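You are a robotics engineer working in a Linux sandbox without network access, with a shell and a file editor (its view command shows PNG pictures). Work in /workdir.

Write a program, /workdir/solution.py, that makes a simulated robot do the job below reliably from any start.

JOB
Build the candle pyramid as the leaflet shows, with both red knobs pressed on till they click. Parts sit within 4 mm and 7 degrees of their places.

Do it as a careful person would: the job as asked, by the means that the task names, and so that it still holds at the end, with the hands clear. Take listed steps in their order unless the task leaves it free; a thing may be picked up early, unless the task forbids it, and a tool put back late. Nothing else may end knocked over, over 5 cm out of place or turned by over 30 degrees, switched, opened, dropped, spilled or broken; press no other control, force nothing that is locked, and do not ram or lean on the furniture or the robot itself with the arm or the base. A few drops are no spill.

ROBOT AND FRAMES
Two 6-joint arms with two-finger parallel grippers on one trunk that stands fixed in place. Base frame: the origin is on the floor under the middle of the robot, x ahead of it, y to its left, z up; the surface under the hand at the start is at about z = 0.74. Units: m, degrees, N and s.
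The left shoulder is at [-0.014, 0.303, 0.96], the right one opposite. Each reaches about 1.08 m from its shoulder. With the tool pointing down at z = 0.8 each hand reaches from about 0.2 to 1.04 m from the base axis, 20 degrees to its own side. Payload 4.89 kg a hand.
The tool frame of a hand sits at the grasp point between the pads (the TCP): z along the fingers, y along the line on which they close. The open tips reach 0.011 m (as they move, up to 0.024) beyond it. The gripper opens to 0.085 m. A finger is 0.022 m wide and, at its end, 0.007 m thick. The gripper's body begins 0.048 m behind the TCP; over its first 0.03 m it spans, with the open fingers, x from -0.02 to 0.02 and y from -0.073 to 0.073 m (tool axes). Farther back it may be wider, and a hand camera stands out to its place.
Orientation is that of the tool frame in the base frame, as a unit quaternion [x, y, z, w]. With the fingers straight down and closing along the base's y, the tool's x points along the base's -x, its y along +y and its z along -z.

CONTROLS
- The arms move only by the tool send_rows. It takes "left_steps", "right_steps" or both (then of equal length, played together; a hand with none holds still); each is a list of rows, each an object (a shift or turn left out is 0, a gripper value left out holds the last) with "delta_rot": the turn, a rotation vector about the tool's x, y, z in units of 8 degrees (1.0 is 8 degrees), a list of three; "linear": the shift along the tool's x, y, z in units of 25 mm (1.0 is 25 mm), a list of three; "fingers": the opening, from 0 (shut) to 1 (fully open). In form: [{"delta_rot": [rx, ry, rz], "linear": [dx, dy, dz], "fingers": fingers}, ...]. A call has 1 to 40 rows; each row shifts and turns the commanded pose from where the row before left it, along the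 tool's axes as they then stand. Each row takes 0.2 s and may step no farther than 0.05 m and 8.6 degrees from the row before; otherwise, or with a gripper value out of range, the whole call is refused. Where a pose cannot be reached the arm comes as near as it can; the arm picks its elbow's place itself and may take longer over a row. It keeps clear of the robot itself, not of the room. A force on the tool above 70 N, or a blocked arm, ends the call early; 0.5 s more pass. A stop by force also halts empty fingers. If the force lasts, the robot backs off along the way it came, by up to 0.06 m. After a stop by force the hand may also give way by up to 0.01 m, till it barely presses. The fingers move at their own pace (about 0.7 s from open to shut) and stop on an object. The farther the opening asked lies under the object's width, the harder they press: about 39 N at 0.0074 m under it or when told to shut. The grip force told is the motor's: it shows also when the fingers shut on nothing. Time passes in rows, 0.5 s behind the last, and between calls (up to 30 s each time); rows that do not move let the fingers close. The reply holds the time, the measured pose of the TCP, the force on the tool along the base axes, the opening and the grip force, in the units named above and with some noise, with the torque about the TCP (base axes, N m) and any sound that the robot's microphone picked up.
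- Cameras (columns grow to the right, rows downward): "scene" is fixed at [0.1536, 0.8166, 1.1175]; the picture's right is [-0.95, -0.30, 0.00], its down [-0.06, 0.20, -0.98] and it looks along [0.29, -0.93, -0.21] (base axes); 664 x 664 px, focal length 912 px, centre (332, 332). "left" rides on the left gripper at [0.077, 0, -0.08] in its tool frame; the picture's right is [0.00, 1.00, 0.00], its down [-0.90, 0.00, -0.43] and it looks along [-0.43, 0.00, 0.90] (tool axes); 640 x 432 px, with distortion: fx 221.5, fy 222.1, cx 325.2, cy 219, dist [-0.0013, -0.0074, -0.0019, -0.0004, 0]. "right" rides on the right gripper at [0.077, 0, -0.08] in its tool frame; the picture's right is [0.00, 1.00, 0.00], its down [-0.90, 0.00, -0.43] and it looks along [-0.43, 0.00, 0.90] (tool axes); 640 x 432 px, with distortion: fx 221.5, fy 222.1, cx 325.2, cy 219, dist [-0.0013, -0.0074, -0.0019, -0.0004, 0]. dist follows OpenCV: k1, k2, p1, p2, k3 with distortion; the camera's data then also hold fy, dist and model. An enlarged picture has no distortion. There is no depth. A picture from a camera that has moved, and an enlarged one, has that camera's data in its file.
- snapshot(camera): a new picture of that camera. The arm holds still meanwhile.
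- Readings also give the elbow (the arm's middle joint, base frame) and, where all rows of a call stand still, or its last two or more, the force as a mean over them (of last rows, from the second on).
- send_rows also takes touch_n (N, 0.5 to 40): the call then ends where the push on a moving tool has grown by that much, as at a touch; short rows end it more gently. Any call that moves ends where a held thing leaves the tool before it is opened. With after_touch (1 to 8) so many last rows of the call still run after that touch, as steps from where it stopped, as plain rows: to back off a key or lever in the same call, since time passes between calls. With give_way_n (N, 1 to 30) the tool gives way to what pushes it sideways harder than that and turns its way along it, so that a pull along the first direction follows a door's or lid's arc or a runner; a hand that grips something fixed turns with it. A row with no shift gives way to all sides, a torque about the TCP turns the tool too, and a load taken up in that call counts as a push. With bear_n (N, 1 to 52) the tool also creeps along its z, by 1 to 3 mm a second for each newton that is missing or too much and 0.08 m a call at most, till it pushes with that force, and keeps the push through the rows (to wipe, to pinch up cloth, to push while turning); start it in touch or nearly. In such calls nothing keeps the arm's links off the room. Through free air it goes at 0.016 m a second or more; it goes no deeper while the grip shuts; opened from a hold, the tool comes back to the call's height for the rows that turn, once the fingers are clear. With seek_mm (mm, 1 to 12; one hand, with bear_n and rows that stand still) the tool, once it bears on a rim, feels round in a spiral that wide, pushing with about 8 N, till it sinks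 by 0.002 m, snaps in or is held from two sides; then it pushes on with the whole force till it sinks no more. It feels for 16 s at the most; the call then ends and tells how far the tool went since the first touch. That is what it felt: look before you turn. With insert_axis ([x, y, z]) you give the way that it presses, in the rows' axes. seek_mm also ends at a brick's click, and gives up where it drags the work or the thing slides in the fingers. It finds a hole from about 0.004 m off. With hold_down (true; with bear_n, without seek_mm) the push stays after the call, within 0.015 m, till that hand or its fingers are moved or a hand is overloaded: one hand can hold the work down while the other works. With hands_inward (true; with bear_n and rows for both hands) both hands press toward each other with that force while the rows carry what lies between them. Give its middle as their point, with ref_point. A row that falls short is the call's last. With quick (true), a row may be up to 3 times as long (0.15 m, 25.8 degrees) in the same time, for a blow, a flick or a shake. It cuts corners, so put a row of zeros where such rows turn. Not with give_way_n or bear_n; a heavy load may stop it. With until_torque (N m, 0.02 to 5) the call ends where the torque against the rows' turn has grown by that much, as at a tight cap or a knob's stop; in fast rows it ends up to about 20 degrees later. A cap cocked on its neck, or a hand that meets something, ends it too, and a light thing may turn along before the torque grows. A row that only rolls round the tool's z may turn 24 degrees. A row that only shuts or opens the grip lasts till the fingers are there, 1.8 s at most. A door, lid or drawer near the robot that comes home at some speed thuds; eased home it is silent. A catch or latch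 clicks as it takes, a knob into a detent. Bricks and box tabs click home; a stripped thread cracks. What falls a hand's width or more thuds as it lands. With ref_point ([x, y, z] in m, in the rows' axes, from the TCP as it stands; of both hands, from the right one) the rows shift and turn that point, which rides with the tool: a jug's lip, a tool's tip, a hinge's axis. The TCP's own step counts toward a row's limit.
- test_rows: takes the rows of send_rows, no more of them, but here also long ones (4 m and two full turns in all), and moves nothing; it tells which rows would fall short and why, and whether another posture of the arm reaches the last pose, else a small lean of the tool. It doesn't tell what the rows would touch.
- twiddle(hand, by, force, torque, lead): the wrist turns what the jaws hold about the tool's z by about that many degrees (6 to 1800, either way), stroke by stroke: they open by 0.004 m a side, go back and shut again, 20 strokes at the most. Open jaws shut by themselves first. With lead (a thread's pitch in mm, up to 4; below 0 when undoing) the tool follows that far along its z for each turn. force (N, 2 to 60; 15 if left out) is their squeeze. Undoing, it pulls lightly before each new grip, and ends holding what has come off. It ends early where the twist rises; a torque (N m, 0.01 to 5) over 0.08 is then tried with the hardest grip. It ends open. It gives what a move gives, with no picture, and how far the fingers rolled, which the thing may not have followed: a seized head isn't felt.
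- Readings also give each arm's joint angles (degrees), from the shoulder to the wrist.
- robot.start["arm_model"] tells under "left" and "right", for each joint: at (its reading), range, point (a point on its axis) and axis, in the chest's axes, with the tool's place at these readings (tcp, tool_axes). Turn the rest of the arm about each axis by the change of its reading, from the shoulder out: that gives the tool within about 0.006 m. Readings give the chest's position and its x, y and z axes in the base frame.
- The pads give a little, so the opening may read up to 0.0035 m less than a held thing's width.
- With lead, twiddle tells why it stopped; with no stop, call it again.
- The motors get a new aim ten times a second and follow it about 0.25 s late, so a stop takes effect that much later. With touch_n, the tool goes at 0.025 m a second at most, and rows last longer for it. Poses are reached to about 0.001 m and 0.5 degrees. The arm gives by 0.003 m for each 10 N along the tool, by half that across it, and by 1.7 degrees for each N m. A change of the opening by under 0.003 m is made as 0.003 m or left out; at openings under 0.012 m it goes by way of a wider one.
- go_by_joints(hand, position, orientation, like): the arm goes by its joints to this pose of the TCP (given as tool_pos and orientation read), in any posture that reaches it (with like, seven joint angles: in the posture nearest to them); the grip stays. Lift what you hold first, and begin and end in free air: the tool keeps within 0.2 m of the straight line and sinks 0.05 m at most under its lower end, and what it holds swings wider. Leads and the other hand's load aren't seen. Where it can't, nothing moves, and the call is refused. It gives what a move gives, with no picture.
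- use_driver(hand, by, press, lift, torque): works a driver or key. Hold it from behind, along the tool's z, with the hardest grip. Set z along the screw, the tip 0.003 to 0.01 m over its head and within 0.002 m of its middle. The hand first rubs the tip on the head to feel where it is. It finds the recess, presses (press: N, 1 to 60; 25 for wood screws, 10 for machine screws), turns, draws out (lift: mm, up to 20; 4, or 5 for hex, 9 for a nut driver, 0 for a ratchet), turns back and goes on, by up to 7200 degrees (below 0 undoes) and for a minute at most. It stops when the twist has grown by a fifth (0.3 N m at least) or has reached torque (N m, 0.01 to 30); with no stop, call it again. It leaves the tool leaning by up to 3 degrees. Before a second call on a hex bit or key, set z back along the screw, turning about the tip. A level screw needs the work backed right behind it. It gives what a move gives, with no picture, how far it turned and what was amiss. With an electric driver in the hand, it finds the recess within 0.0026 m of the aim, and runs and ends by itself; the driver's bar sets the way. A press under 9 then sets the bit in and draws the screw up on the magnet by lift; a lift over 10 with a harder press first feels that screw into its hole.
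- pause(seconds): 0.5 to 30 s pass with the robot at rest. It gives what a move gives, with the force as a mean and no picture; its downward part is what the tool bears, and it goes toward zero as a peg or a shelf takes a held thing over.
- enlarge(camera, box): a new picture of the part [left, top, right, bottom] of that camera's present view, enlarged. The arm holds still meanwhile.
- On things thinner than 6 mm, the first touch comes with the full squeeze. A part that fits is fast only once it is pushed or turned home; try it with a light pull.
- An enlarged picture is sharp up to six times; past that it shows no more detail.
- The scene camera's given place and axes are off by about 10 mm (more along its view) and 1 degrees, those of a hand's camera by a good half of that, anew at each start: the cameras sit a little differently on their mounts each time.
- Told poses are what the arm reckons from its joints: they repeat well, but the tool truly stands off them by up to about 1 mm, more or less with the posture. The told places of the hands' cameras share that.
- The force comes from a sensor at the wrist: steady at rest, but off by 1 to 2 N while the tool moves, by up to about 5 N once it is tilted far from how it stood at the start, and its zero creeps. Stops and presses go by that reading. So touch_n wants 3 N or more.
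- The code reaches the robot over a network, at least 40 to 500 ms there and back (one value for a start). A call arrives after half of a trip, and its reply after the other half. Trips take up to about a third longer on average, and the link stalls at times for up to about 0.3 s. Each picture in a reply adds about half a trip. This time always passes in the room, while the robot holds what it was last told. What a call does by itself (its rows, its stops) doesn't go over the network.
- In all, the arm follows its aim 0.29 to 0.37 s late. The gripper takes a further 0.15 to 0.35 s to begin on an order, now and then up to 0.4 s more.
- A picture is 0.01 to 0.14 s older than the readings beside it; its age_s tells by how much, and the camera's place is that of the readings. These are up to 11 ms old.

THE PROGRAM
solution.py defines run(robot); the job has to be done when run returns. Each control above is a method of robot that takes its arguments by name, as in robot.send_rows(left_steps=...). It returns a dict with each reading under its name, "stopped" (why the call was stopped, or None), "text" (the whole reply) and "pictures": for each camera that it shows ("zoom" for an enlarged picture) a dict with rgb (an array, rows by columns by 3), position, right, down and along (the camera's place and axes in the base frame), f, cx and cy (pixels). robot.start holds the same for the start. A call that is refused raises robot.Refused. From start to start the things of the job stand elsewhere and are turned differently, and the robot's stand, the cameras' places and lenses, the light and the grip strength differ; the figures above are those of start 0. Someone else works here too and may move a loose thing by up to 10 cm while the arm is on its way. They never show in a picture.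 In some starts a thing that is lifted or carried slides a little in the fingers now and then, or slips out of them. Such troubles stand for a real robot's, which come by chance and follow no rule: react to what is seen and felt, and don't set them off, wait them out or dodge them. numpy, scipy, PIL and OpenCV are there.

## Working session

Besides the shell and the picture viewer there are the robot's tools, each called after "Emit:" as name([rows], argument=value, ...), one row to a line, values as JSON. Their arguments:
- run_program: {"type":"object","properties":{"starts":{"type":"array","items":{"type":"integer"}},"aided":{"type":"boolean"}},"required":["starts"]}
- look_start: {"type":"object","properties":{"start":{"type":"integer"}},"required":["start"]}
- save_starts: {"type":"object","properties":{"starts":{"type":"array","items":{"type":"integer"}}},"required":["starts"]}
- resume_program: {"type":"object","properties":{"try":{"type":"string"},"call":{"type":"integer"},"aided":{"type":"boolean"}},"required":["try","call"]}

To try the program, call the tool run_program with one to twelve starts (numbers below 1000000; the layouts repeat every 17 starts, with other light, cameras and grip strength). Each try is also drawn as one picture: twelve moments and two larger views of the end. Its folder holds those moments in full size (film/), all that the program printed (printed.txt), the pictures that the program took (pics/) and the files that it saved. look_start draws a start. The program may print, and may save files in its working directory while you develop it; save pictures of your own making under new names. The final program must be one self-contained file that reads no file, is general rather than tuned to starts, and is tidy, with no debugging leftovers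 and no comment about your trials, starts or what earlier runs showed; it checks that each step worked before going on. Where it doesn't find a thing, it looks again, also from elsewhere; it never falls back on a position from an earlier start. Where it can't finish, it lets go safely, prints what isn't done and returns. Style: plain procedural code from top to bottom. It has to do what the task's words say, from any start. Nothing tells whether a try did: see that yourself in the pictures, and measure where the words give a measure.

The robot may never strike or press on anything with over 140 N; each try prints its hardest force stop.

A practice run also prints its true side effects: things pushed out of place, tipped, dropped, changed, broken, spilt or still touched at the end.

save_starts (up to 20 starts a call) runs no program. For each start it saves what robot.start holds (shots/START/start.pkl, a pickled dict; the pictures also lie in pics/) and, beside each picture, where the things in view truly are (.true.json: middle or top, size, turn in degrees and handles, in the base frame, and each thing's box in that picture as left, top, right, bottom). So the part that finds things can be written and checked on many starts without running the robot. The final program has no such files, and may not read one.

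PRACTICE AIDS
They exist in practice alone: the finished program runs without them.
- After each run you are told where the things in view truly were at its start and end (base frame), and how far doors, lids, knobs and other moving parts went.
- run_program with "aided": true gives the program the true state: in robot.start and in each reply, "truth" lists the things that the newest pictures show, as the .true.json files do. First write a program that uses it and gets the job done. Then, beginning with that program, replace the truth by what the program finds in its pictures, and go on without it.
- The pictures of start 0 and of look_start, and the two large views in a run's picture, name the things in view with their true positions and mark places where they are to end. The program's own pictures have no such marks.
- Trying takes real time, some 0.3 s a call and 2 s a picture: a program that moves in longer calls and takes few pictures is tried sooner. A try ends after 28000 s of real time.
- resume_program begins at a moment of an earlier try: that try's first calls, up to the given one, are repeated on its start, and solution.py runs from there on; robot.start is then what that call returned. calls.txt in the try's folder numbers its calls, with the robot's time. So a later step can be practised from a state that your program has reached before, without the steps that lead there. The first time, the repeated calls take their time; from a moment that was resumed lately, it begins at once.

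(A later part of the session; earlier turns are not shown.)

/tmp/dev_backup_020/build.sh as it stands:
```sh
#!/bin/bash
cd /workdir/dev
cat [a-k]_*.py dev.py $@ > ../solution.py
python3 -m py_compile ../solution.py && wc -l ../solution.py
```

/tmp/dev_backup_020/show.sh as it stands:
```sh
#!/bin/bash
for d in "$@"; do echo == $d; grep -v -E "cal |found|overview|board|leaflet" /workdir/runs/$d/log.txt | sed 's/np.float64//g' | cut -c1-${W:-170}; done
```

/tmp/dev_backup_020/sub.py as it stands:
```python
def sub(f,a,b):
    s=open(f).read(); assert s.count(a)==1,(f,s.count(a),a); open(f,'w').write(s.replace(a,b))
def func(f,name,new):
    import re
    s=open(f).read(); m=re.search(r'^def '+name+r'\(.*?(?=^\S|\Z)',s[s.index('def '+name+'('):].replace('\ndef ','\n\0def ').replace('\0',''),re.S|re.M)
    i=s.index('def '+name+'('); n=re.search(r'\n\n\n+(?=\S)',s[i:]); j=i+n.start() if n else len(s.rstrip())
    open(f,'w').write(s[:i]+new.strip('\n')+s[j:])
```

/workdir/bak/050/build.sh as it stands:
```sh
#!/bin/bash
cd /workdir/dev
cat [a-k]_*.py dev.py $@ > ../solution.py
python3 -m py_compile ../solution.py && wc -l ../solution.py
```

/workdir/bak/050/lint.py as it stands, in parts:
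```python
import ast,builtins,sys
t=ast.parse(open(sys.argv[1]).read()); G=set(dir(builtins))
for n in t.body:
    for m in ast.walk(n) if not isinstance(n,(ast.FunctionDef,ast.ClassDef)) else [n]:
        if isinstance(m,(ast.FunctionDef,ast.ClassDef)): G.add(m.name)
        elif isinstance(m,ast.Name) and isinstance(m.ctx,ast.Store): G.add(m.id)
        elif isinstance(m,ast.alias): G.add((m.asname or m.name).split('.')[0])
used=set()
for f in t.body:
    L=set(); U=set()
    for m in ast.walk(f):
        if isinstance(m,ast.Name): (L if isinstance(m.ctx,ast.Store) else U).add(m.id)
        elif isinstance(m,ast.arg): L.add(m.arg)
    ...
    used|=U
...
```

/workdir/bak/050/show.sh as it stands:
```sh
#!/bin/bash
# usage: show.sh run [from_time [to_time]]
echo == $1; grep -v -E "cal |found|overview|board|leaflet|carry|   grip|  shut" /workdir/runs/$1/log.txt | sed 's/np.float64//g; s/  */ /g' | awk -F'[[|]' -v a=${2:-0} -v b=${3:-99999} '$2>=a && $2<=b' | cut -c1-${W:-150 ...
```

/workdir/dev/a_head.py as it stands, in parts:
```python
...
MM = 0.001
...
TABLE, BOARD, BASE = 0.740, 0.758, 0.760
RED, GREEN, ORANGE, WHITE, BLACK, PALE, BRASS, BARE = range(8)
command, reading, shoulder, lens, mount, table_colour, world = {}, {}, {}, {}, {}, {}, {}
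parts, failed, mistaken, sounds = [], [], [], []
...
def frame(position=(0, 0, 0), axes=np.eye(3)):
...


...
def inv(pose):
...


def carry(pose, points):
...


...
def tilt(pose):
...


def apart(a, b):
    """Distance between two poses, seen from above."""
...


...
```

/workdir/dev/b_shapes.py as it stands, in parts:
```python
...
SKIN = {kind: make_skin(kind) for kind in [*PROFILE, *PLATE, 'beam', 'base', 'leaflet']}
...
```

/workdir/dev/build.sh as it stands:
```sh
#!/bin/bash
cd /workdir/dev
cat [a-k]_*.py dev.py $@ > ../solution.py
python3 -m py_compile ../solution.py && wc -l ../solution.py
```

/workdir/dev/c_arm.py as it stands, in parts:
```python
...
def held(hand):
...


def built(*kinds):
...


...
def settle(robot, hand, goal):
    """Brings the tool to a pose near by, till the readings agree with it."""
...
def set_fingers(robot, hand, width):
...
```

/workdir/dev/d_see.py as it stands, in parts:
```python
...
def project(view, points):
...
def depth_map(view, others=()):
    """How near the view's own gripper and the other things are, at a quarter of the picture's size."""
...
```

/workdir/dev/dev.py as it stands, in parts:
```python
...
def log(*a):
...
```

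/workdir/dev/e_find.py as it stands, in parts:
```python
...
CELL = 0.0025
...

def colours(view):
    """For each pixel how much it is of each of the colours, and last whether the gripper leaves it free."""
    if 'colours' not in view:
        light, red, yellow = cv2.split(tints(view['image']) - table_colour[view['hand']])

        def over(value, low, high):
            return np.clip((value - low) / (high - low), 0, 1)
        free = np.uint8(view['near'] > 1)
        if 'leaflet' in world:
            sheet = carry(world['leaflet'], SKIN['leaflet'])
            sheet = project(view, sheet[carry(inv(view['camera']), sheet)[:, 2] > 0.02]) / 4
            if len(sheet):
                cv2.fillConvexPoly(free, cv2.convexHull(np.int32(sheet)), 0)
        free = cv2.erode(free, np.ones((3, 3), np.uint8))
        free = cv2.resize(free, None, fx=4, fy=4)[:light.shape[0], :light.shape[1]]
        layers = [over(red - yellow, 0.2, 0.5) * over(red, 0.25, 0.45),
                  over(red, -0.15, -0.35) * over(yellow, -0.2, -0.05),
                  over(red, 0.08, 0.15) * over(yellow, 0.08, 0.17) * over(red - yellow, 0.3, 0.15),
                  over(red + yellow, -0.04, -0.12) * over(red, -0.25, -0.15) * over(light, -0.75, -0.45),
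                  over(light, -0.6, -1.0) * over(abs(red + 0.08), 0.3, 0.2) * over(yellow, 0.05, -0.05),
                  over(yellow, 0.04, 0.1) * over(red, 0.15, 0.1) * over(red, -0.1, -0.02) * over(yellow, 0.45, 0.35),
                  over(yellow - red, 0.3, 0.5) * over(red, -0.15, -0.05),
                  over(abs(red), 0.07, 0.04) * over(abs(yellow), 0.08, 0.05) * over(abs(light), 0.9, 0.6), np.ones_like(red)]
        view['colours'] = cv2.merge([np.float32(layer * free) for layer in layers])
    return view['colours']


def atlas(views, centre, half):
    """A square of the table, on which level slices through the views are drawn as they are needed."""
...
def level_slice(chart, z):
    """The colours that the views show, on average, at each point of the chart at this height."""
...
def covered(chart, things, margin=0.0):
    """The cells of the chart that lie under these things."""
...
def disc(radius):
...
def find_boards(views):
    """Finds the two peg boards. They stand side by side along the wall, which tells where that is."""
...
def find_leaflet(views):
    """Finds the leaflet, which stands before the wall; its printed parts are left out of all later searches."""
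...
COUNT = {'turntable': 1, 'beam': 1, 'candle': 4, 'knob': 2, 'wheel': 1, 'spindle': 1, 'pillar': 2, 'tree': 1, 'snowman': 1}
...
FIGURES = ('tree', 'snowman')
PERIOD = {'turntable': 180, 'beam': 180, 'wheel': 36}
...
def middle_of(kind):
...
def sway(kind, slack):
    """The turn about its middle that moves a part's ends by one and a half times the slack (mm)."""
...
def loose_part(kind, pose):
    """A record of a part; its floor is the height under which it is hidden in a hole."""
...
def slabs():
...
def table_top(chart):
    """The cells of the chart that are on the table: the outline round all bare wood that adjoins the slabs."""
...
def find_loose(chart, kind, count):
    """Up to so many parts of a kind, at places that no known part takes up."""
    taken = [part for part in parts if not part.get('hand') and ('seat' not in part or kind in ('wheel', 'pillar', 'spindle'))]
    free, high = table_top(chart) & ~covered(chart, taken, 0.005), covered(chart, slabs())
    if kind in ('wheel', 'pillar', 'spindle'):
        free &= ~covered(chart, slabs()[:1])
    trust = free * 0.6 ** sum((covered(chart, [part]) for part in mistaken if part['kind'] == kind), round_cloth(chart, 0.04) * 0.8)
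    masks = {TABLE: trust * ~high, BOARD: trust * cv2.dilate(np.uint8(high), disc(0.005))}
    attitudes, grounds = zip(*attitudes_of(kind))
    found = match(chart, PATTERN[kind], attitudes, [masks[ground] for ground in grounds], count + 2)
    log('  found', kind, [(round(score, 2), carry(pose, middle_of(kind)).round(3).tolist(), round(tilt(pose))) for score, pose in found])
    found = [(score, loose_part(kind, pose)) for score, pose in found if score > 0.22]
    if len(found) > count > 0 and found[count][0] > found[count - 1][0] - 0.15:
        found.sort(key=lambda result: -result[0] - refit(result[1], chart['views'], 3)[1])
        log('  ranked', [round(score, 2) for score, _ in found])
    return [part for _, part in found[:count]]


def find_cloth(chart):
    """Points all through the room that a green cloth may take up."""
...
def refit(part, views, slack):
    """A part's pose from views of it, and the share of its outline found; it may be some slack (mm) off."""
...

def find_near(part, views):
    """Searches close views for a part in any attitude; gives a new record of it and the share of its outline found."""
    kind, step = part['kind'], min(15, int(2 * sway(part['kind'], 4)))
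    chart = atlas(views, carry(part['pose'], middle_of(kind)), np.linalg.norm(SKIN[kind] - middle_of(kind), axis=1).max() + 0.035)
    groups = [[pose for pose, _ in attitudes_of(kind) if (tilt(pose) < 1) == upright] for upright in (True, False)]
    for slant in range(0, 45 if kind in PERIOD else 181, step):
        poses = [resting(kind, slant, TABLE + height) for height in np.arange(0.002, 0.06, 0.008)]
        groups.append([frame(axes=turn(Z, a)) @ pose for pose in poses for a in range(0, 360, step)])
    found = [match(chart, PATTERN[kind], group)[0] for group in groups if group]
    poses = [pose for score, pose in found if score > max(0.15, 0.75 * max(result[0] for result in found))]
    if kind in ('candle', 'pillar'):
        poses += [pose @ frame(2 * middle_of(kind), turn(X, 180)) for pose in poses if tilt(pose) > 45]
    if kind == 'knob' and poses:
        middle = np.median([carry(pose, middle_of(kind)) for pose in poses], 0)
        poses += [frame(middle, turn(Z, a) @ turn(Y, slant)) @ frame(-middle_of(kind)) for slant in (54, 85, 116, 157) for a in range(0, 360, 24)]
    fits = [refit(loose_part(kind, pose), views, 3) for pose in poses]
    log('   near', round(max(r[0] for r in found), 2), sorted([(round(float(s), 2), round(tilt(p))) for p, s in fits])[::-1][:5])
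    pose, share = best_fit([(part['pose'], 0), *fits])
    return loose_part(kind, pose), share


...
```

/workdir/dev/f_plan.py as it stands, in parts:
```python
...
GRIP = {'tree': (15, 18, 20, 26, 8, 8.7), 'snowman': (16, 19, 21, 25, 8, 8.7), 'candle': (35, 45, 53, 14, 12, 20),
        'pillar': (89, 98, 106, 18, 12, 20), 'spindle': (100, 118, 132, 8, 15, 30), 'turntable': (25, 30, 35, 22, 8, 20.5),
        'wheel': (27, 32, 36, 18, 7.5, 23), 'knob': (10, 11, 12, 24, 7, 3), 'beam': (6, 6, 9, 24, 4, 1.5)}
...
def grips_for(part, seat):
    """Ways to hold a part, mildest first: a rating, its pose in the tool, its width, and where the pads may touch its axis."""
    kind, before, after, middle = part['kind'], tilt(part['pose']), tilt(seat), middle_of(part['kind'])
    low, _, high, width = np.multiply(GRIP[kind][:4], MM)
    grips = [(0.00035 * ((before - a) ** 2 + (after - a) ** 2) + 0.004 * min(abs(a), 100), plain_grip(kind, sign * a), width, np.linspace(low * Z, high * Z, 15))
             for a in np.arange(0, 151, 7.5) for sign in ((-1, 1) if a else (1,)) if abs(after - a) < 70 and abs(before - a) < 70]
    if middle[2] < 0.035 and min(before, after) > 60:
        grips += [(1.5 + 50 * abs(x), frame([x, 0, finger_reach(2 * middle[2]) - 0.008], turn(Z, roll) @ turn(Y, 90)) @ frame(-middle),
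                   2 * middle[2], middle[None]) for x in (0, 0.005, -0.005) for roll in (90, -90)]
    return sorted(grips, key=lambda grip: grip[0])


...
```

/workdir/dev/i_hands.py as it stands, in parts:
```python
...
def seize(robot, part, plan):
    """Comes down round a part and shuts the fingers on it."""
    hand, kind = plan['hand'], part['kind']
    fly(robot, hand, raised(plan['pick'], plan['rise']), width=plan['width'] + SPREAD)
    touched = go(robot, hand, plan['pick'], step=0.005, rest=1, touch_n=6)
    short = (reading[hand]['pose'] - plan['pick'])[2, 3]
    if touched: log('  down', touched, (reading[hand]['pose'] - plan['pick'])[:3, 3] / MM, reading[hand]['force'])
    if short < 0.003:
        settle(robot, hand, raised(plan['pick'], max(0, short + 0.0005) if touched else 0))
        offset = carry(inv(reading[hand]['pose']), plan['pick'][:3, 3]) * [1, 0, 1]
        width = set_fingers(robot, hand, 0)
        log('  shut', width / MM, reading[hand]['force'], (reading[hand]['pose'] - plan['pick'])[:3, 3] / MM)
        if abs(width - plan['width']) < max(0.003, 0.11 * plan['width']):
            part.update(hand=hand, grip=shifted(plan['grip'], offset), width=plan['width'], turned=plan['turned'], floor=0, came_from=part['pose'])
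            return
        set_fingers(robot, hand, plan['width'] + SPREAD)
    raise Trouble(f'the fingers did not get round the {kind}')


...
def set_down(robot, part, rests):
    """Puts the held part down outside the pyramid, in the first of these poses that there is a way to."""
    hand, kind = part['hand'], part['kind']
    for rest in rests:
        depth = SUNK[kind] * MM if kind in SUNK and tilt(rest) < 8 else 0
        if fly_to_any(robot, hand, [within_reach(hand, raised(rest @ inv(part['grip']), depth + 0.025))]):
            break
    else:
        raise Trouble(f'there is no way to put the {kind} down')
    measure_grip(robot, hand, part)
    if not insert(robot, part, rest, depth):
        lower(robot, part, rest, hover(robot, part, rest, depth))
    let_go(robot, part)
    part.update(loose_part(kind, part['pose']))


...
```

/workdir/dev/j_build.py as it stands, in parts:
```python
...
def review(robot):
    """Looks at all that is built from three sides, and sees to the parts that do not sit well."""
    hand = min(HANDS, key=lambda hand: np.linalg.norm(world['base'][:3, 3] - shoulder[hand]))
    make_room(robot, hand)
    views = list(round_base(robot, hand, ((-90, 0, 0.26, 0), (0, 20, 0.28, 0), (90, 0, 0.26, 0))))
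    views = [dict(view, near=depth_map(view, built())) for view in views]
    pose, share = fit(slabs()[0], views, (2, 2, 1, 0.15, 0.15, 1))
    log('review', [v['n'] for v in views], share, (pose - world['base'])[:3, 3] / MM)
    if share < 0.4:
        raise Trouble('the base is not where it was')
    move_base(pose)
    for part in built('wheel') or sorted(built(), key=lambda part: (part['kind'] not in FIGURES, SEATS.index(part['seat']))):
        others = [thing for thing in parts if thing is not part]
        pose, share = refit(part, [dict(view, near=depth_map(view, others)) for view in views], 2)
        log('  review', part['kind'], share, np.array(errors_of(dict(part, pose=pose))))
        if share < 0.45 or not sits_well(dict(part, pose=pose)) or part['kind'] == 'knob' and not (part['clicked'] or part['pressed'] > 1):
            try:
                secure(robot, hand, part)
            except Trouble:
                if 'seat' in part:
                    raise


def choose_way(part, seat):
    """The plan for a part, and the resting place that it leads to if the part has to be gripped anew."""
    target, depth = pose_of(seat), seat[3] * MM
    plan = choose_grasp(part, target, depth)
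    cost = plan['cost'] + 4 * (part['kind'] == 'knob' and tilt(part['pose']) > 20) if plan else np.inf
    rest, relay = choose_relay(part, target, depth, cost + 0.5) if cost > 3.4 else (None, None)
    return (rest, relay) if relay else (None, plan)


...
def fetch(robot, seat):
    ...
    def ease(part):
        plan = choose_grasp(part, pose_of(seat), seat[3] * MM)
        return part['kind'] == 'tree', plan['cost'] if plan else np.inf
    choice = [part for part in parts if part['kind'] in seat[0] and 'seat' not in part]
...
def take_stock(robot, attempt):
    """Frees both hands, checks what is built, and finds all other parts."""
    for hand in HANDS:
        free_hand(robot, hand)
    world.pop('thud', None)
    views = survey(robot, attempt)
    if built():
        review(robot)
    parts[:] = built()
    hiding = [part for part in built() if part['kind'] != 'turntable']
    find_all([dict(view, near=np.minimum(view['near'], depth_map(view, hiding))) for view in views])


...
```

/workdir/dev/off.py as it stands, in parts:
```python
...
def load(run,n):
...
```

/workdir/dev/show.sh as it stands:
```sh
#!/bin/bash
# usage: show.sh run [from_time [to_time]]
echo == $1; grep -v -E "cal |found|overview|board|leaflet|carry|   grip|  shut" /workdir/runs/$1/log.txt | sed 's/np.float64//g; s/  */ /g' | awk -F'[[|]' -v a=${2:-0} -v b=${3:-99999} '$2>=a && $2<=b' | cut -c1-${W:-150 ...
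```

```bash
cd /workdir/dev && mkdir -p ../bak/059 && cp [a-k]_*.py dev.py ../bak/059/ && cat > /tmp/e.py <<'E'
from sub import *
sub('i_hands.py',"""    if short < 0.003:
        settle(""","""    if short < 0.003 or not touched:
        settle(""")
sub('i_hands.py',"""    part.update(loose_part(kind, part['pose']))
""","""    part.update(loose_part(kind, part['pose']), relaid=part.get('relaid', 0) + 1)
""")
sub('j_build.py',"if cost > 3.4 else (None, None)","if cost > 3.4 + 0.8 * part.get('relaid', 0) else (None, None)")
sub('f_plan.py',"""    if middle[2] < 0.035 and min(before, after) > 60:""","""    if middle[2] > 0.03 and min(before, after) > 20:
        grips += [(effort + 0.5, grip @ frame(down), width, touched - down) for effort, grip, _, touched in grips
                  for down in np.outer(GRIP[kind][1] * MM - np.multiply((0.9, 0.26), middle[2]), Z)]
    if middle[2] < 0.035 and min(before, after) > 60:""")
sub('e_find.py',"""        free = np.uint8(view['near'] > 1)
        if 'leaflet' in world:
            sheet = carry(world['leaflet'], SKIN['leaflet'])
            sheet = project(view, sheet[carry(inv(view['camera']), sheet)[:, 2] > 0.02]) / 4
            if len(sheet):
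                cv2.fillConvexPoly(free, cv2.convexHull(np.int32(sheet)), 0)
        free = cv2.erode(free, np.ones((3, 3), np.uint8))
        free = cv2.resize(free, None, fx=4, fy=4)[:light.shape[0], :light.shape[1]]
""","""        masks = [np.uint8(view['near'] > 1), view.get('off_wood', np.ones_like(view['near'], np.uint8))]
        if 'leaflet' in world:
            paint(masks[0], view, carry(world['leaflet'], SKIN['leaflet']), 0)
        free, off_wood = (cv2.resize(cv2.erode(mask, np.ones((3, 3), np.uint8)), None, fx=4, fy=4)[:light.shape[0], :light.shape[1]] for mask in masks)
""")
sub('e_find.py',"over(red - yellow, 0.3, 0.15),","over(red - yellow, 0.3, 0.15) * off_wood,")
sub('e_find.py',"""def colours(view):""",'''def paint(mask, view, points, value):
    """Fills the outline round some points in a mask of a quarter of a view's size."""
    points = points[carry(inv(view['camera']), points)[:, 2] > 0.02]
    if len(points):
        cv2.fillConvexPoly(mask, cv2.convexHull(np.int32(project(view, points) / 4)), value)


def sifted(view, sought=None):
    """A view for finding loose parts: without the known ones, and with no orange where it shows the base or the turntable's hub."""
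    near = depth_map(view, [part for part in parts if part is not sought and not ('seat' in part and part['kind'] == 'turntable')])
    off_wood, skin = np.ones_like(near, np.uint8), SKIN['turntable'][SKIN['turntable'][:, 2] > 0.0185]
    paint(off_wood, view, carry(world['base'], SKIN['base']), 0)
    for turntable in built('turntable'):
        paint(off_wood, view, carry(turntable['pose'], skin[skin[:, 2] < 0.0195]), 1)
        paint(off_wood, view, carry(turntable['pose'], skin[np.hypot(*skin[:, :2].T) < 0.012]), 0)
    return {**{key: value for key, value in view.items() if key != 'colours'}, 'near': near, 'off_wood': off_wood}


def colours(view):''')
sub('e_find.py',"""    if kind in ('wheel', 'pillar', 'spindle'):
        free &= ~covered(chart, slabs()[:1])
""","")
sub('e_find.py','''def find_near(part, views):
    """Searches close views for a part in any attitude; gives a new record of it and the share of its outline found."""
    kind, step = part['kind'], min(15, int(2 * sway(part['kind'], 4)))
    chart = atlas(views, carry(part['pose'], middle_of(kind)), np.linalg.norm(SKIN[kind] - middle_of(kind), axis=1).max() + 0.035)
''','''def find_near(part, views, reach=0.035):
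    """Searches close views for a part in any attitude; gives a new record of it and the share of its outline found."""
    kind, step = part['kind'], min(15, int(2 * sway(part['kind'], 4)))
    size = np.linalg.norm(SKIN[kind] - middle_of(kind), axis=1).max()
    chart = atlas([sifted(view, part) for view in views], carry(part['pose'], middle_of(kind)), size + reach)
''')
sub('e_find.py',"np.arange(0.002, 0.06, 0.008)]","np.arange(0.002, 0.17 if kind in PERIOD and built('pillar') else 0.06, 0.008)]")
func('e_find.py','find_all','''def find_stray(kind, views):
    """A part of this kind that has fallen onto the base, or None."""
    part, share = find_near(loose_part(kind, world['base']), views, 0.1)
    log('  stray', kind, share, part['pose'][:3, 3], tilt(part['pose']))
    return part if share > 0.45 and all(apart(part['pose'], known['pose']) > 0.01 for known in mistaken) else None


def find_all(views, close):
    """Takes stock of the furnishings and of all parts that are not yet built in, from views of the table and of the base."""
    if 'leaflet' not in world:
        find_leaflet(views)
    find_boards(views)
    views = [sifted(view) for view in views]
    chart = atlas(views, world['base'][:3, 3], 0.55)
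    for kind, count in COUNT.items():
        found, share = find_loose(chart, kind, count - len(built(kind))), 1
        for part in found:
            pose, share = refit(part, views, 2.5)
            if kind in FIGURES and share < 0.5:
                part.update(find_near(part, views)[0])
            elif tilt(part['pose']) < 8:
                part['pose'] = pose
        log('  last', kind, share)
        if close and (share < 0.5 or len(found + built(kind)) < count):
            stray = find_stray(kind, close)
            found = found[:count - len(built(kind)) - 1] + [stray] if stray else found
        parts.extend(found)
    world['cloth'] = find_cloth(chart)
    bare = (level_slice(chart, TABLE)[BARE] > 100) & table_top(chart)
    bare = cv2.morphologyEx(np.uint8(bare | covered(chart, slabs() + parts, 0.02)), cv2.MORPH_CLOSE, disc(0.01))
    world['table'] = chart['corner'] + 4 * CELL * np.argwhere(cv2.erode(bare, disc(0.045), borderValue=0)[::4, ::4])
''')
sub('j_build.py','''    if built():
        review(robot)
    parts[:] = built()
    hiding = [part for part in built() if part['kind'] != 'turntable']
    find_all([dict(view, near=np.minimum(view['near'], depth_map(view, hiding))) for view in views])
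''','''    close = review(robot) if built() else []
    parts[:] = built()
    find_all([dict(view, near=depth_map(view, parts)) for view in views], [dict(view, near=depth_map(view, parts)) for view in close])
''')
sub('j_build.py','''and sees to the parts that do not sit well."""''','''sees to the parts that do not sit well, and gives the views."""''')
sub('j_build.py','''                if 'seat' in part:
                    raise
''','''                if 'seat' in part:
                    raise
    return views
''')
sub('j_build.py',"return part['kind'] == 'tree', plan['cost'] if plan else np.inf","return apart(part['pose'], world['base']) > 0.11, part['kind'] == 'tree', plan['cost'] if plan else np.inf")
E
PYTHONPATH=. python3 /tmp/e.py; sed -n '/^def take_stock/,/^def finish/p' j_build.py; cat t42.py
```

```text
def take_stock(robot, attempt):
    """Frees both hands, checks what is built, and finds all other parts."""
    for hand in HANDS:
        free_hand(robot, hand)
    world.pop('thud', None)
    views = survey(robot, attempt)
    close = review(robot) if built() else []
    parts[:] = built()
    find_all([dict(view, near=depth_map(view, parts)) for view in views], [dict(view, near=depth_map(view, parts)) for view in close])


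def finish(robot):
from off import *
import off
msgs=[]
off.log=lambda *a:msgs.append(a)
for s in range(int(sys.argv[1]),119,2):
    V=state(f'*_start{s}'); n=len(V); left=[v for v in V if v['hand']=='left']
    t=time.time(); find_boards([V[0]]); first='back' in world and (round(heading(world['back'][:3,0])),world['back'][:2,3].round(2).tolist())
    if len(left)==4: V=[v for v in V if v is not left[-1]]
    msgs.clear(); find_all(V)
    print(s%17,n,len(V),first,round(heading(world['back'][:3,0])),world['back'][:2,3].round(2),len(parts),[(p['kind'],round(err(s,p['kind'],p['pose']))) for p in parts if not 0<=err(s,p['kind'],p['pose'])<6],sum('ranked' in m[0] for m in msgs),round(heading(world['leaflet'][:3,0])),round(time.time()-t),flush=True)
```

```bash
cd /workdir/dev && cat > /tmp/e.py <<'E'
from sub import *
sub('f_plan.py',"(0.9, 0.26)","(0.9, 0.3)")
sub('j_build.py',"find_all([dict(view, near=depth_map(view, parts)) for view in views], [dict(view, near=depth_map(view, parts)) for view in close])","find_all([sifted(view) for view in views], close)")
sub('e_find.py',"""    views = [sifted(view) for view in views]
    chart = atlas(views, world['base'][:3, 3], 0.55)
    for kind, count""","""    chart = atlas(views, world['base'][:3, 3], 0.55)
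    for kind, count""")
sub('t42.py',"find_all(V)","find_all([sifted(v) for v in V],[])")
sub('t42.py',"round(time.time()-t),flush","round(time.time()-t),' '.join(f'{m[2]:.2f}' for m in msgs if 'last' in m[0]),flush")
E
PYTHONPATH=. python3 /tmp/e.py; (python3 t42.py 102 > /tmp/a.txt 2>&1 &  python3 t42.py 103 > /tmp/b.txt 2>&1; wait); cat /tmp/a.txt /tmp/b.txt | sed 's/np.float64//g' | cut -c1-220
```

```text
0 8 7 (0, [0.47, -0.34]) 0 [ 0.47 -0.34] 14 [] 3 -12 65 0.86 0.86 0.84 0.80 0.80 0.98 0.92 0.75 0.69
2 8 7 (48, [0.75, -0.0]) 48 [ 0.75 -0.  ] 14 [] 2 41 57 0.83 0.83 0.61 0.70 0.82 0.91 0.77 0.75 0.72
4 8 7 (0, [0.47, -0.39]) 0 [ 0.47 -0.39] 14 [] 3 1 39 0.78 0.75 0.73 0.61 0.76 0.99 0.86 0.81 0.58
6 8 7 (51, [0.64, 0.02]) 51 [0.65 0.02] 14 [] 1 50 49 0.85 0.85 0.84 0.77 0.80 0.89 0.77 0.73 0.70
8 8 7 (47, [0.64, 0.02]) 47 [0.64 0.02] 14 [('tree', 7)] 2 42 54 0.91 0.87 0.81 0.83 0.81 0.99 0.82 0.59 0.85
10 8 7 (42, [0.66, 0.04]) 43 [0.66 0.04] 14 [] 0 41 32 0.78 0.76 0.71 0.60 0.76 0.92 0.82 0.74 0.72
12 8 7 (46, [0.65, 0.02]) 46 [0.65 0.02] 14 [] 0 52 32 0.88 0.87 0.80 0.81 0.79 0.89 0.82 0.72 0.69
14 8 7 (45, [0.68, 0.13]) 45 [0.68 0.12] 14 [] 1 49 27 0.55 0.72 0.60 0.49 0.71 0.85 0.70 0.50 0.68
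16 8 7 (47, [0.63, 0.01]) 47 [0.63 0.01] 14 [] 1 41 26 0.59 0.72 0.67 0.55 0.71 0.86 0.82 0.70 0.69
1 8 7 (46, [0.66, 0.02]) 46 [0.66 0.02] 14 [] 0 39 38 0.56 0.76 0.57 0.55 0.74 0.91 0.77 0.50 0.57
3 8 7 (42, [0.71, -0.03]) 43 [ 0.71 -0.03] 14 [] 1 49 38 0.76 0.69 0.53 0.54 0.69 0.92 0.79 0.72 0.57
5 8 7 (46, [0.65, 0.18]) 46 [0.65 0.18] 14 [] 0 34 31 0.86 0.90 0.86 0.77 0.77 0.97 0.91 0.75 0.82
7 8 7 (51, [0.71, 0.08]) 47 [0.7  0.07] 14 [] 0 47 28 0.82 0.84 0.75 0.62 0.73 0.94 0.85 0.73 0.75
9 8 7 (45, [0.69, -0.0]) 46 [ 0.7 -0. ] 14 [] 0 55 31 0.51 0.65 0.42 0.45 0.60 0.71 0.58 0.58 0.54
11 8 7 (45, [0.71, 0.02]) 45 [0.71 0.02] 14 [] 1 49 48 0.88 0.92 0.76 0.75 0.81 0.88 0.75 0.80 0.81
13 8 7 (1, [0.46, -0.34]) 1 [ 0.46 -0.35] 14 [] 5 1 72 0.89 0.86 0.82 0.69 0.81 0.98 0.94 0.80 0.76
15 8 7 (44, [0.64, 0.02]) 45 [0.64 0.03] 14 [] 1 48 35 0.75 0.74 0.52 0.53 0.68 0.83 0.73 0.60 0.62
```

```bash
cd /workdir/dev && cat > drop.py <<'E'

_look2, LOOKS, PLAN = look, {}, []
def look(robot, hand, points=None, thing=None, margin=0.012):
    part = held(hand)
    if not LOOKS:
        LOOKS[0] = 1; PLAN[:] = DROPS[int(robot.start['left_tool_pos'][0] * 1e4) % len(DROPS)] if not callable(DROPS) else DROPS(robot)
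        log('PLAN', PLAN)
    if part and apart(part['pose'], world['base']) < 0.2:
        key = (part['kind'], len(built(part['kind'])))
        LOOKS[key] = LOOKS.get(key, 0) + 1
        if (*key, LOOKS[key]) in PLAN:
            log('DROP', key, (inv(world['base']) @ part['pose'])[:3, 3] / MM)
            set_fingers(robot, hand, reading[hand]['width'] + 0.012)
            set_fingers(robot, hand, 0)
    return _look2(robot, hand, points, thing, margin)
E
python3 - <<'E'
import pickle
for s in (7,9): print(pickle.load(open(f'/workdir/shots/{s}/start.pkl','rb'))['left_tool_pos'])
E
ls ../shots | tr '\n' ' '
```

```text
[0.6131, 0.4601, 1.0452]
[0.6403, 0.4446, 1.0471]
0 1 10 1002 11 12 13 14 15 16 17 19 2 25 3 36 4 5 5007 6 7 8 9 
```

```bash
cd /workdir/dev && python3 - <<'E'
import pickle
for s in (0,17,2,19,36,8,25): print(s,pickle.load(open(f'/workdir/shots/{s}/start.pkl','rb'))['left_tool_pos'])
E
cat > /tmp/x.py <<'E'
DROPS = lambda robot: [('snowman', 0, 2), ('candle', 1, 1), ('pillar', 0, 2), ('spindle', 0, 1), ('knob', 0, 3)] if robot.start['left_tool_pos'][0] < 0.627 else [('tree', 0, 1), ('candle', 3, 2), ('pillar', 1, 1), ('beam', 0, 2), ('wheel', 0, 1)]
E
cat drop.py >> /tmp/x.py; ./build.sh /tmp/x.py; python3 lint.py ../solution.py
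```

```text
0 [0.5897, -0.0722, 1.0148]
17 [0.4724, -0.042, 1.0012]
2 [0.5219, 0.3347, 1.0695]
19 [0.5604, 0.2447, 1.0117]
36 [0.5555, 0.3354, 1.0788]
8 [0.6297, 0.4625, 0.985]
25 [0.6073, 0.3304, 0.9829]
2071 ../solution.py
unused globals {'os'}
```

Emit:
run_program(starts=[313,315], aided=true)

```text
start 313: the program ran to its end; ended at 2385 s after 1476 calls; force stops 0; side effects: none; picture: runs/061_start313/film.png
truly, at the start (base frame, m): pyramid base middle [0.715, 0.106, 0.751], turned 58.0 degrees; thin candle middle [0.464, 0.242, 0.778], turned -45.0 degrees; thin candle middle [0.514, 0.193, 0.778], turned -45.0 degrees; thin candle middle [0.504, 0.282, 0.778], turned -45.0 degrees; thin candle middle [0.553, 0.232, 0.778], turned -45.0 degrees; turned pillar middle [0.526, 0.34, 0.814], turned -45.0 degrees; turned pillar middle [0.611, 0.255, 0.814], turned -45.0 degrees; wooden tree middle [0.42, 0.09, 0.751], turned 155.0 degrees; wooden snowman middle [0.321, 0.182, 0.752], turned 13.0 degrees; thin spindle middle [0.569, 0.297, 0.817], turned -45.0 degrees; white turntable middle [0.81, -0.085, 0.767], turned -45.0 degrees; green beam middle [0.78, -0.172, 0.764], turned -45.0 degrees; vane wheel middle [0.955, -0.104, 0.778], turned -45.0 degrees; round knob middle [0.916, -0.233, 0.768], turned 111.0 degrees; round knob middle [0.882, -0.261, 0.768], turned 32.0 degrees; green t-shirt middle [0.65, 0.451, 0.775], its own corners (two of the hem, then the upper outer ends) [[0.596, 0.367, 0.742], [0.669, 0.421, 0.741], [0.75, 0.452, 0.741], [0.556, 0.496, 0.741]], the middle of its top edge [0.691, 0.548, 0.748], 22% lying open
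truly, at the end (base frame, m): pyramid base middle [0.718, 0.106, 0.751], turned 60.0 degrees; thin candle middle [0.787, 0.125, 0.781], turned -73.0 degrees; thin candle middle [0.737, 0.037, 0.781], turned -71.0 degrees; thin candle middle [0.647, 0.087, 0.781], turned -47.0 degrees; thin candle middle [0.699, 0.176, 0.781], turned -57.0 degrees; turned pillar middle [0.655, 0.116, 0.773], turned -168.0 degrees; turned pillar middle [0.683, 0.045, 0.816], turned 147.0 degrees; wooden tree middle [0.747, 0.089, 0.791], turned -128.0 degrees; wooden snowman middle [0.69, 0.123, 0.791], turned -18.0 degrees; thin spindle middle [0.569, 0.297, 0.817], turned -45.0 degrees; white turntable middle [0.718, 0.106, 0.771], turned -121.0 degrees; green beam middle [0.78, -0.172, 0.764], turned -45.0 degrees; vane wheel middle [0.955, -0.104, 0.778], turned -45.0 degrees; round knob middle [0.916, -0.233, 0.768], turned 111.0 degrees; round knob middle [0.882, -0.261, 0.768], turned 32.0 degrees; green t-shirt middle [0.65, 0.451, 0.775], its own corners (two of the hem, then the upper outer ends) [[0.596, 0.367, 0.742], [0.669, 0.421, 0.741], [0.75, 0.452, 0.741], [0.556, 0.496, 0.741]], the middle of its top edge [0.691, 0.548, 0.748], 22% lying open
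Setback: the snowman slipped out of the fingers.
Setback: the candle slipped out of the fingers.
Setback: the pillar is not in its seat.
Setback: the pillar is not in its seat.
Setback: the pillar is not in its seat.
Setback: the fingers did not get round the pillar.
Setback: the pillar is not where it was.
Setback: the pillar is not where it was.
Setback: the pillar is not where it was.
Setback: the pillar is not where it was.
Setback: no pillar was found.
Not done: pillar not in place, spindle not in place, beam not in place, knob not in place, knob not in place, wheel not in place.

start 315: the program ran to its end; ended at 2285 s after 1372 calls; force stops 0; side effects: none; picture: runs/061_start315/film.png
truly, at the start (base frame, m): pyramid base middle [0.682, 0.018, 0.751], turned -40.0 degrees; thin candle middle [0.463, 0.185, 0.778], turned -44.0 degrees; thin candle middle [0.513, 0.136, 0.778], turned -44.0 degrees; thin candle middle [0.502, 0.225, 0.778], turned -44.0 degrees; thin candle middle [0.552, 0.177, 0.778], turned -44.0 degrees; turned pillar middle [0.524, 0.284, 0.814], turned -44.0 degrees; turned pillar middle [0.61, 0.2, 0.814], turned -44.0 degrees; wooden tree middle [0.565, 0.061, 0.751], turned -2.0 degrees; wooden snowman middle [0.474, 0.095, 0.777], turned -44.0 degrees; thin spindle middle [0.567, 0.242, 0.817], turned -44.0 degrees; white turntable middle [0.811, -0.156, 0.767], turned -48.0 degrees; green beam middle [0.776, -0.241, 0.764], turned -48.0 degrees; vane wheel middle [1.004, -0.221, 0.778], turned 148.0 degrees; round knob middle [0.845, -0.242, 0.768], turned -47.0 degrees; round knob middle [0.895, -0.302, 0.768], turned 132.0 degrees; green t-shirt middle [0.65, 0.381, 0.775], its own corners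 (two of the hem, then the upper outer ends) [[0.596, 0.297, 0.742], [0.669, 0.35, 0.741], [0.75, 0.382, 0.741], [0.556, 0.426, 0.741]], the middle of its top edge [0.691, 0.477, 0.748], 22% lying open
truly, at the end (base frame, m): pyramid base middle [0.674, 0.026, 0.751], turned -20.0 degrees; thin candle middle [0.642, 0.092, 0.782], turned -42.0 degrees; thin candle middle [0.739, 0.057, 0.781], turned -22.0 degrees; thin candle middle [0.609, -0.004, 0.781], turned -61.0 degrees; thin candle middle [0.705, -0.039, 0.781], turned -15.0 degrees; turned pillar middle [0.74, 0.002, 0.816], turned -63.0 degrees; turned pillar middle [0.644, 0.076, 0.774], turned -68.0 degrees; wooden tree middle [0.736, 0.183, 0.752], turned 27.0 degrees; wooden snowman middle [0.744, 0.208, 0.752], turned 128.0 degrees; thin spindle middle [0.567, 0.242, 0.817], turned -44.0 degrees; white turntable middle [0.674, 0.025, 0.771], turned -21.0 degrees; green beam middle [0.776, -0.241, 0.764], turned -48.0 degrees; vane wheel middle [1.004, -0.221, 0.778], turned 148.0 degrees; round knob middle [0.845, -0.242, 0.768], turned -47.0 degrees; round knob middle [0.895, -0.302, 0.768], turned 132.0 degrees; green t-shirt middle [0.65, 0.381, 0.775], its own corners (two of the hem, then the upper outer ends) [[0.596, 0.297, 0.742], [0.669, 0.35, 0.741], [0.75, 0.382, 0.741], [0.556, 0.426, 0.741]], the middle of its top edge [0.691, 0.477, 0.748], 22% lying open
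Setback: the tree slipped out of the fingers.
Setback: the candle slipped out of the fingers.
Setback: the pillar slipped out of the fingers.
Setback: the tree slipped out of the fingers.
Setback: the fingers did not get round the pillar.
Setback: the pillar is not where it was.
Setback: the pillar is not where it was.
Setback: the pillar is not where it was.
Setback: the tree is not where it was.
Setback: the snowman is not where it was.
Setback: the snowman is not where it was.
Setback: the snowman is not where it was.
Setback: the snowman is not where it was.
Not done: tree or snowman not in place, tree or snowman not in place, pillar not in place, spindle not in place, beam not in place, knob not in place, knob not in place, wheel not in place.
```

```bash
cd /workdir/dev; tail -1 ../runs/061_start313/log.txt; W=175 ./show.sh 061_start313 | grep -v -E "  grip|  base|  top|review [a-z]+ 0\.[6-9]|ranked|last|holes|mount|find base|seated candle True|inspect candle|candle \(" | sed -n '1,200p' | awk -F'[[|]' '$2>200' | head -90
```

```text
[2385|1476] real 3085.0
[217|134] lower [-0.01 -0.24 -0.32] [-1.3 0.5 6.9] False []
[223|138] snowman (0, 33, 12) right ('slant', 53, 'wide', 25, 'firm', (5.6), 'cost', (3.09)) 
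[238|146] inspect snowman [35, 36] share 0.71 moved [ 0.86 -0.33 1.11] at [ 0.61 -0.01 0.76] tilt 99.14
[238|146] snowman (0, 33, 12) right ('slant', 53, 'wide', 25, 'firm', (6.3), 'cost', (2.47)) 
[259|158] DROP ('snowman', 0) [-39.73 -17.28 120.37]
[262|160] lost None 0.0 [0.72 0.15 0.88] ['heard: thud']
[262|160] TROUBLE the snowman slipped out of the fingers
[308|195] review [44, 45, 46] 0.97 [ 0. -0.14 -0.09]
[308|195] near 0.43 [(0.48, 128), (0.47, 14), (0.45, 133), (0.45, 30), (0.42, 122)]
[308|195] near 0.57 [(0.62, 90), (0.32, 35), (0.29, 105), (0.29, 86), (0.27, 145)]
[308|195] stray snowman 0.62 [0.73 0.21 0.75] 90.28
[308|195] snowman (0, 33, 12) left ('slant', 98, 'wide', 25, 'firm', (6.4), 'cost', (0.74)) relay
[343|201] inspect snowman [47, 48] share 0.72 moved [0.44 0.12 3.17] at [0.73 0.21 0.76] tilt 99.06
[343|201] snowman (0, 33, 12) left ('slant', 105, 'wide', 25, 'firm', (7.0), 'cost', (0.68)) relay
[368|216] lower [ 0.09 -0.4 -1.1 ] [-1.3 0.3 4.8] False []
[374|220] snowman (0, 33, 12) right ('slant', 67, 'wide', 25, 'firm', (5.9), 'cost', (3.36)) 
[389|228] inspect snowman [50, 51] share 0.74 moved [ 0.31 -0.69 0.85] at [0.58 0.04 0.76] tilt 98.85
[389|228] snowman (0, 33, 12) right ('slant', 60, 'wide', 25, 'firm', (6.0), 'cost', (2.49)) 
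[412|244] inspect turntable [52, 53] share 0.85 moved [0.43 0.65 1.34] at [0.72 0.11 0.75] tilt 0.16
[439|262] dip [0.23 0.43 0.55] 7.6:0.0:0 7.3:-0.5:0 7.3:-0.3:0 6.5:-0.9:0 6.1:0.0:0 6.0:-0.6:0 5.6:-0.4:0 4.6:-1.2:0 3.3:0.5:0 2.2:-0.9:0 1.1:-0.2:0 0.8:-0.2:0 0.6:2.5:1
[446|270] inspect snowman [55, 56] share 0.69 moved [-0.19 0.27 0.33] at [0.74 0.09 0.76] tilt 0.18
[446|270] seated snowman True 0.38 0.33 0.18 False
[446|270] tree (0, -33, 12) right ('slant', 60, 'wide', 26, 'firm', (5.7), 'cost', (2.86)) 
[457|277] inspect tree [57, 58] share 0.87 moved [4.43 1.58 0.18] at [0.44 0.11 0.76] tilt 99.18
[457|277] tree (0, -33, 12) right ('slant', 60, 'wide', 26, 'firm', (5.7), 'cost', (2.52)) 
[481|293] inspect turntable [59, 60] share 0.81 moved [ 0.02 -0.03 -0.04] at [0.72 0.11 0.75] tilt 0.16
[507|311] dip [-0.6 0.4 0.69] 9.9:-0.7:0 8.4:0.2:0 7.8:-0.3:0 7.5:-0.2:0 6.7:-1.2:0 6.1:-0.1:0 5.3:-0.6:0 5.2:-0.3:0 4.9:-0.1:0 3.7:0.1:0 2.5:-0.5:0 1.5:-0.3:0 0.7:2.7:2
[517|320] inspect tree [62, 63] share 0.82 moved [-0.06 -0.24 0.22] at [0.69 0.12 0.76] tilt 0.1
[517|320] seated tree True 0.27 0.22 0.1 False
[525|326] inspect snowman [64, 65] share 0.68 moved [0.02 1.08 0.42] at [0.74 0.09 0.77] tilt 0.26
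[525|326] seated snowman True 1.12 0.42 0.26 False
[558|349] base [68, 69] share 0.72 moved [0.54 0.08 1.53] 0.11 0.03
[590|371] twist [ 1.08 0.71 -1.04] 14:0 13:0 12:0 10:0 9:0 8:0 8:2 6:2 5:2 3:3 2:2 1:2 0:2 -1:3 -1:4 -1:7 [np.int64(12), np.int64(-12)]
[636|400] DROP ('candle', 1) [-70.15 15.96 60.64]
[639|402] lost None 0.0 [0.77 0.16 0.82] []
[639|402] TROUBLE the candle slipped out of the fingers
[688|440] review [83, 84, 85] 0.94 [-0.3 0.18 -1.63]
[742|462] base [88, 89] share 0.7 moved [ 0.03 -0.03 0.19] -0.12 0.03
[776|485] twist [-1.16 -1.19 -5.03] 14:-1 13:0 12:-1 11:-1 9:-1 8:0 7:-1 6:2 6:4 6:6 5:6 3:6 1:4 0:4 -1:3 -3:3 -4:2 -5:2 [np.int64(12), np.int64(-12)]
[815|517] base [95, 96] share 0.67 moved [ 0.38 0.39 -0.11] 0.55 0.04
[844|538] twist [-0.25 0.17 0.36] 14:1 13:0 12:0 11:0 10:1 9:3 8:3 7:2 6:4 5:4 3:4 2:3 1:4 0:5 [np.int64(12), np.int64(-12)]
[881|568] base [102, 103] share 0.75 moved [-0.06 0.38 0.12] 0.19 0.03
[910|588] twist [0.22 0.05 0.3 ] 14:0 12:0 11:0 10:0 9:2 9:3 7:2 6:2 5:3 4:2 2:2 1:1 0:2 0:5 0:7 [np.int64(12), np.int64(-12)]
[920|597] pillar (70, 0, -10) left ('slant', 0, 'wide', 18, 'firm', (11.0), 'cost', (0.02)) 
[927|604] inspect pillar [107, 108] share 0.87 moved [ 0.45 -0.06 -0.03] at [0.61 0.26 0.75] tilt 0.04
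[927|604] pillar (70, 0, -10) left ('slant', 0, 'wide', 18, 'firm', (11.0), 'cost', (0.01)) 
[948|617] DROP ('pillar', 0) [119.54 -41.04 19.72]
[951|620] base [109, 110] share 0.79 moved [-0.07 -0.06 0.05] -0.14 0.04
[984|643] twist [ -1.49 0.01 -13.29] 12:1 11:-1 10:3 9:0 8:3 7:2 6:5 5:2 3:4 1:-1 -2:-2 -6:-10 -9:-13 -10:-12 -12:-13 -13:-13 [np.int64(12), np.int64(-12)]
[993|651] inspect pillar [112, 113] share 0.06 moved [-0.87 -1.95 -0.04] at [0.68 0.05 0.75] tilt 0.99
[998|657] near 0.73 [(0.73, 74), (0.32, 92), (0.32, 91), (0.32, 89), (0.29, 97)]
[998|657] again pillar [114, 115] share 0.73 moved [-38.36 -98.09 -2.95] tilt 73.82
[998|657] seated pillar True 50.52 -50.55 73.82 False
[998|657] TROUBLE the pillar is not in its seat
[1062|693] review [123, 124, 125] 0.94 [ 0.09 -0.16 -0.53]
[1062|693] near 0.6 [(0.32, 49), (0.3, 130), (0.26, 131), (0.25, 49), (0.15, 179)]
[1062|693] stray pillar 0.32 [ 0.65 -0.05 0.74] 49.47
[1062|693] pillar (70, 0, -10) left ('slant', 45, 'wide', 18, 'firm', (5.4), 'cost', (2.14)) 
[1097|699] inspect pillar [126, 127] share 0.42 moved [ 3.64 3.87 26.05] at [0.72 0.04 0.78] tilt 103.14
[1101|705] near 0.7 [(0.58, 104), (0.41, 76), (0.35, 95), (0.35, 16), (0.32, 92)]
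[1101|705] again pillar [128, 129] share 0.58 moved [ 3.6 3.63 27.1 ] tilt 104.01
[1101|705] pillar (70, 0, -10) left ('slant', 60, 'wide', 18, 'firm', (8.0), 'cost', (2.34)) 
[1132|720] base [130, 131] share 0.74 moved [ 0.03 -0.05 -0.05] 0.01 0.03
[1142|731] base [133, 134] share 0.7 moved [0.11 0.09 0.34] -0.06 0.03
[1152|739] twist [ 0.94 0.02 11.53] 12:0 12:3 12:6 [np.int64(12), np.int64(-12)]
[1163|747] twist [ 1.4 0.92 11.31] 12:0 12:2 11:6 [np.int64(12), np.int64(-12)]
[1177|757] twist [ 0.7 2.4 11.32] 12:0 11:0 11:3 11:10 [np.int64(12), np.int64(-12)]
[1192|768] twist [ 1.25 2.44 10.32] 13:0 12:-1 11:0 11:3 10:5 10:9 [np.int64(12), np.int64(-12)]
[1219|786] twist [9.95 7.47 6.15] 15:-1 14:0 13:-1 12:-1 10:-1 9:-2 8:-1 7:2 7:4 7:9 6:10 6:15 [np.int64(12), np.int64(-12)]
[1230|796] inspect pillar [140, 141] share 0.13 moved [-0.27 -0.3 -0.08] at [0.68 0.05 0.75] tilt 0.41
[1235|802] near 0.7 [(0.63, 18), (0.61, 18), (0.61, 18), (0.55, 19), (0.52, 17)]
[1235|802] again pillar [142, 143] share 0.63 moved [ 2.4 0.3 11.55] tilt 18.14
[1235|802] seated pillar True 22.34 8.26 18.14 False
[1260|812] lower [5.94 2.79 1.81] [-0.8 -0.6 0.6] True []
[1268|820] inspect pillar [145, 146] share 0.15 moved [ 1.36 -4.68 0.49] at [0.68 0.04 0.75] tilt 4.01
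[1272|826] near 0.78 [(0.66, 19), (0.58, 20), (0.58, 19), (0.48, 162), (0.4, 22)]
[1272|826] again pillar [147, 148] share 0.66 moved [ 1.24 -3.22 13.36] tilt 18.79
[1272|826] seated pillar True 23.59 9.84 18.79 False
[1272|826] TROUBLE the pillar is not in its seat
[1331|865] review [157, 158, 159] 0.89 [-0.15 -0.48 -0.6 ]
[1331|865] near 0.66 [(0.49, 63), (0.34, 115), (0.31, 111), (0.3, 74), (0.29, 103)]
[1331|865] stray pillar 0.49 [ 0.75 -0.07 0.81] 63.04
[1331|865] pillar (70, 0, -10) left ('slant', 0, 'wide', 18, 'firm', (11.0), 'cost', (0.06)) 
[1366|871] inspect pillar [160, 161] share 0.87 moved [-0.54 -0.54 -0.23] at [0.53 0.34 0.75] tilt 0.03
[1366|871] pillar (70, 0, -10) left ('slant', 0, 'wide', 18, 'firm', (11.0), 'cost', (0.01)) 
[1391|885] base [162, 163] share 0.72 moved [ 0.19 -0.11 -0.13] -0.12 0.04
[1405|896] twist [-0.43 0.14 9.99] 12:0 11:0 10:0 10:2 10:5 10:9 [np.int64(12), np.int64(-12)]
[1418|905] twist [ 1.29 0.62 15.64] 17:2 17:2 16:5 [np.int64(12), np.int64(-12)]
[1430|914] twist [ 1.43 0.4 16.23] 17:2 17:2 17:4 16:6 [np.int64(12), np.int64(-12)]
[1450|928] twist [ 1.78 -0.56 8.99] 12:0 10:-2 9:-1 9:2 9:3 9:5 9:8 [np.int64(12), np.int64(-12)]
```

```bash
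cd /workdir/dev && grep -E "grip|shut" ../runs/061_start313/log.txt | awk -F'[[|]' '$2>925 && $2<1230' | cut -c1-170; cat ov.py | head -20; python3 ov.py 061_start313 111 114 128 129 132 135 139 143
```

```text
[937|609]   shut 18.0 [-0.8 -0.6  1. ] [-0.45 -0.05  0.69]
[953|623]    grip 111 0.22 0.62
[953|623]   grip 111 share 0.62 shift [ 1.03  0.01 -1.11] foot [-13.13 -20.06   1.58] turn [ -0.57 -13.51   0.  ]
[1120|711]   shut 17.6 [-0.4 -0.7 -1.4] [ 0.28 -0.24  0.12]
[1135|723]    grip 132 0.53 0.53
[1135|723]    grip 132 0.53 0.58
[1135|723]   grip 132 share 0.58 shift [1.94 0.03 0.09] foot [-0.13  2.08  0.17] turn [-0.12  2.36 -0.  ]
[1144|734]    grip 135 0.58 0.59
[1144|734]    grip 135 0.58 0.52
[1144|734]   grip 135 share 0.58 shift [-0.05 -0.06  0.06] foot [0.15 0.12 0.01] turn [ 0.08  0.12 -0.  ]
[1155|742]    grip 136 0.56 0.57
[1155|742]    grip 136 0.56 0.54
[1155|742]   grip 136 share 0.56 shift [-0.15 -0.02  0.24] foot [0.09 0.04 0.08] turn [ 0.07  0.09 -0.  ]
[1166|750]    grip 137 0.56 0.56
[1166|750]    grip 137 0.56 0.55
[1166|750]   grip 137 share 0.56 shift [-0.27  0.05  0.61] foot [-0.36 -1.44  0.13] turn [ 0.1  -0.61  0.  ]
[1180|760]    grip 138 0.54 0.57
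[1180|760]    grip 138 0.54 0.57
[1180|760]   grip 138 share 0.54 shift [-1.02  0.05  0.78] foot [-0.87 -0.97 -0.71] turn [ 0.09 -0.15  0.  ]
[1196|771]    grip 139 0.4 0.49
[1196|771]    grip 139 0.49 0.5
[1196|771]   grip 139 share 0.49 shift [-3.38 -0.15  2.22] foot [-3.83 -4.49 -2.54] turn [ 0.27 -1.7   0.01]
from off import *
# usage: ov.py run n[:kind] ...  overlay of the looked-at thing (prior cyan; pose at the following view magenta)
run=sys.argv[1]; ims=[]
for a in sys.argv[2:]:
    if '_start' in a: run=a; continue
    n=int(a); v=load(run,n); th=v['thing']; im=v['rgb'][:,:,::-1].copy()
    if th: im=overlay(v,th['kind'],th['pose'],im)
    ims.append((im,f'{run[-7:]} {n} {th and th["kind"]}'))
mont([i for i,_ in ims],'/workdir/v/m.png',min(4,len(ims)),480,[l for _,l in ims])
```

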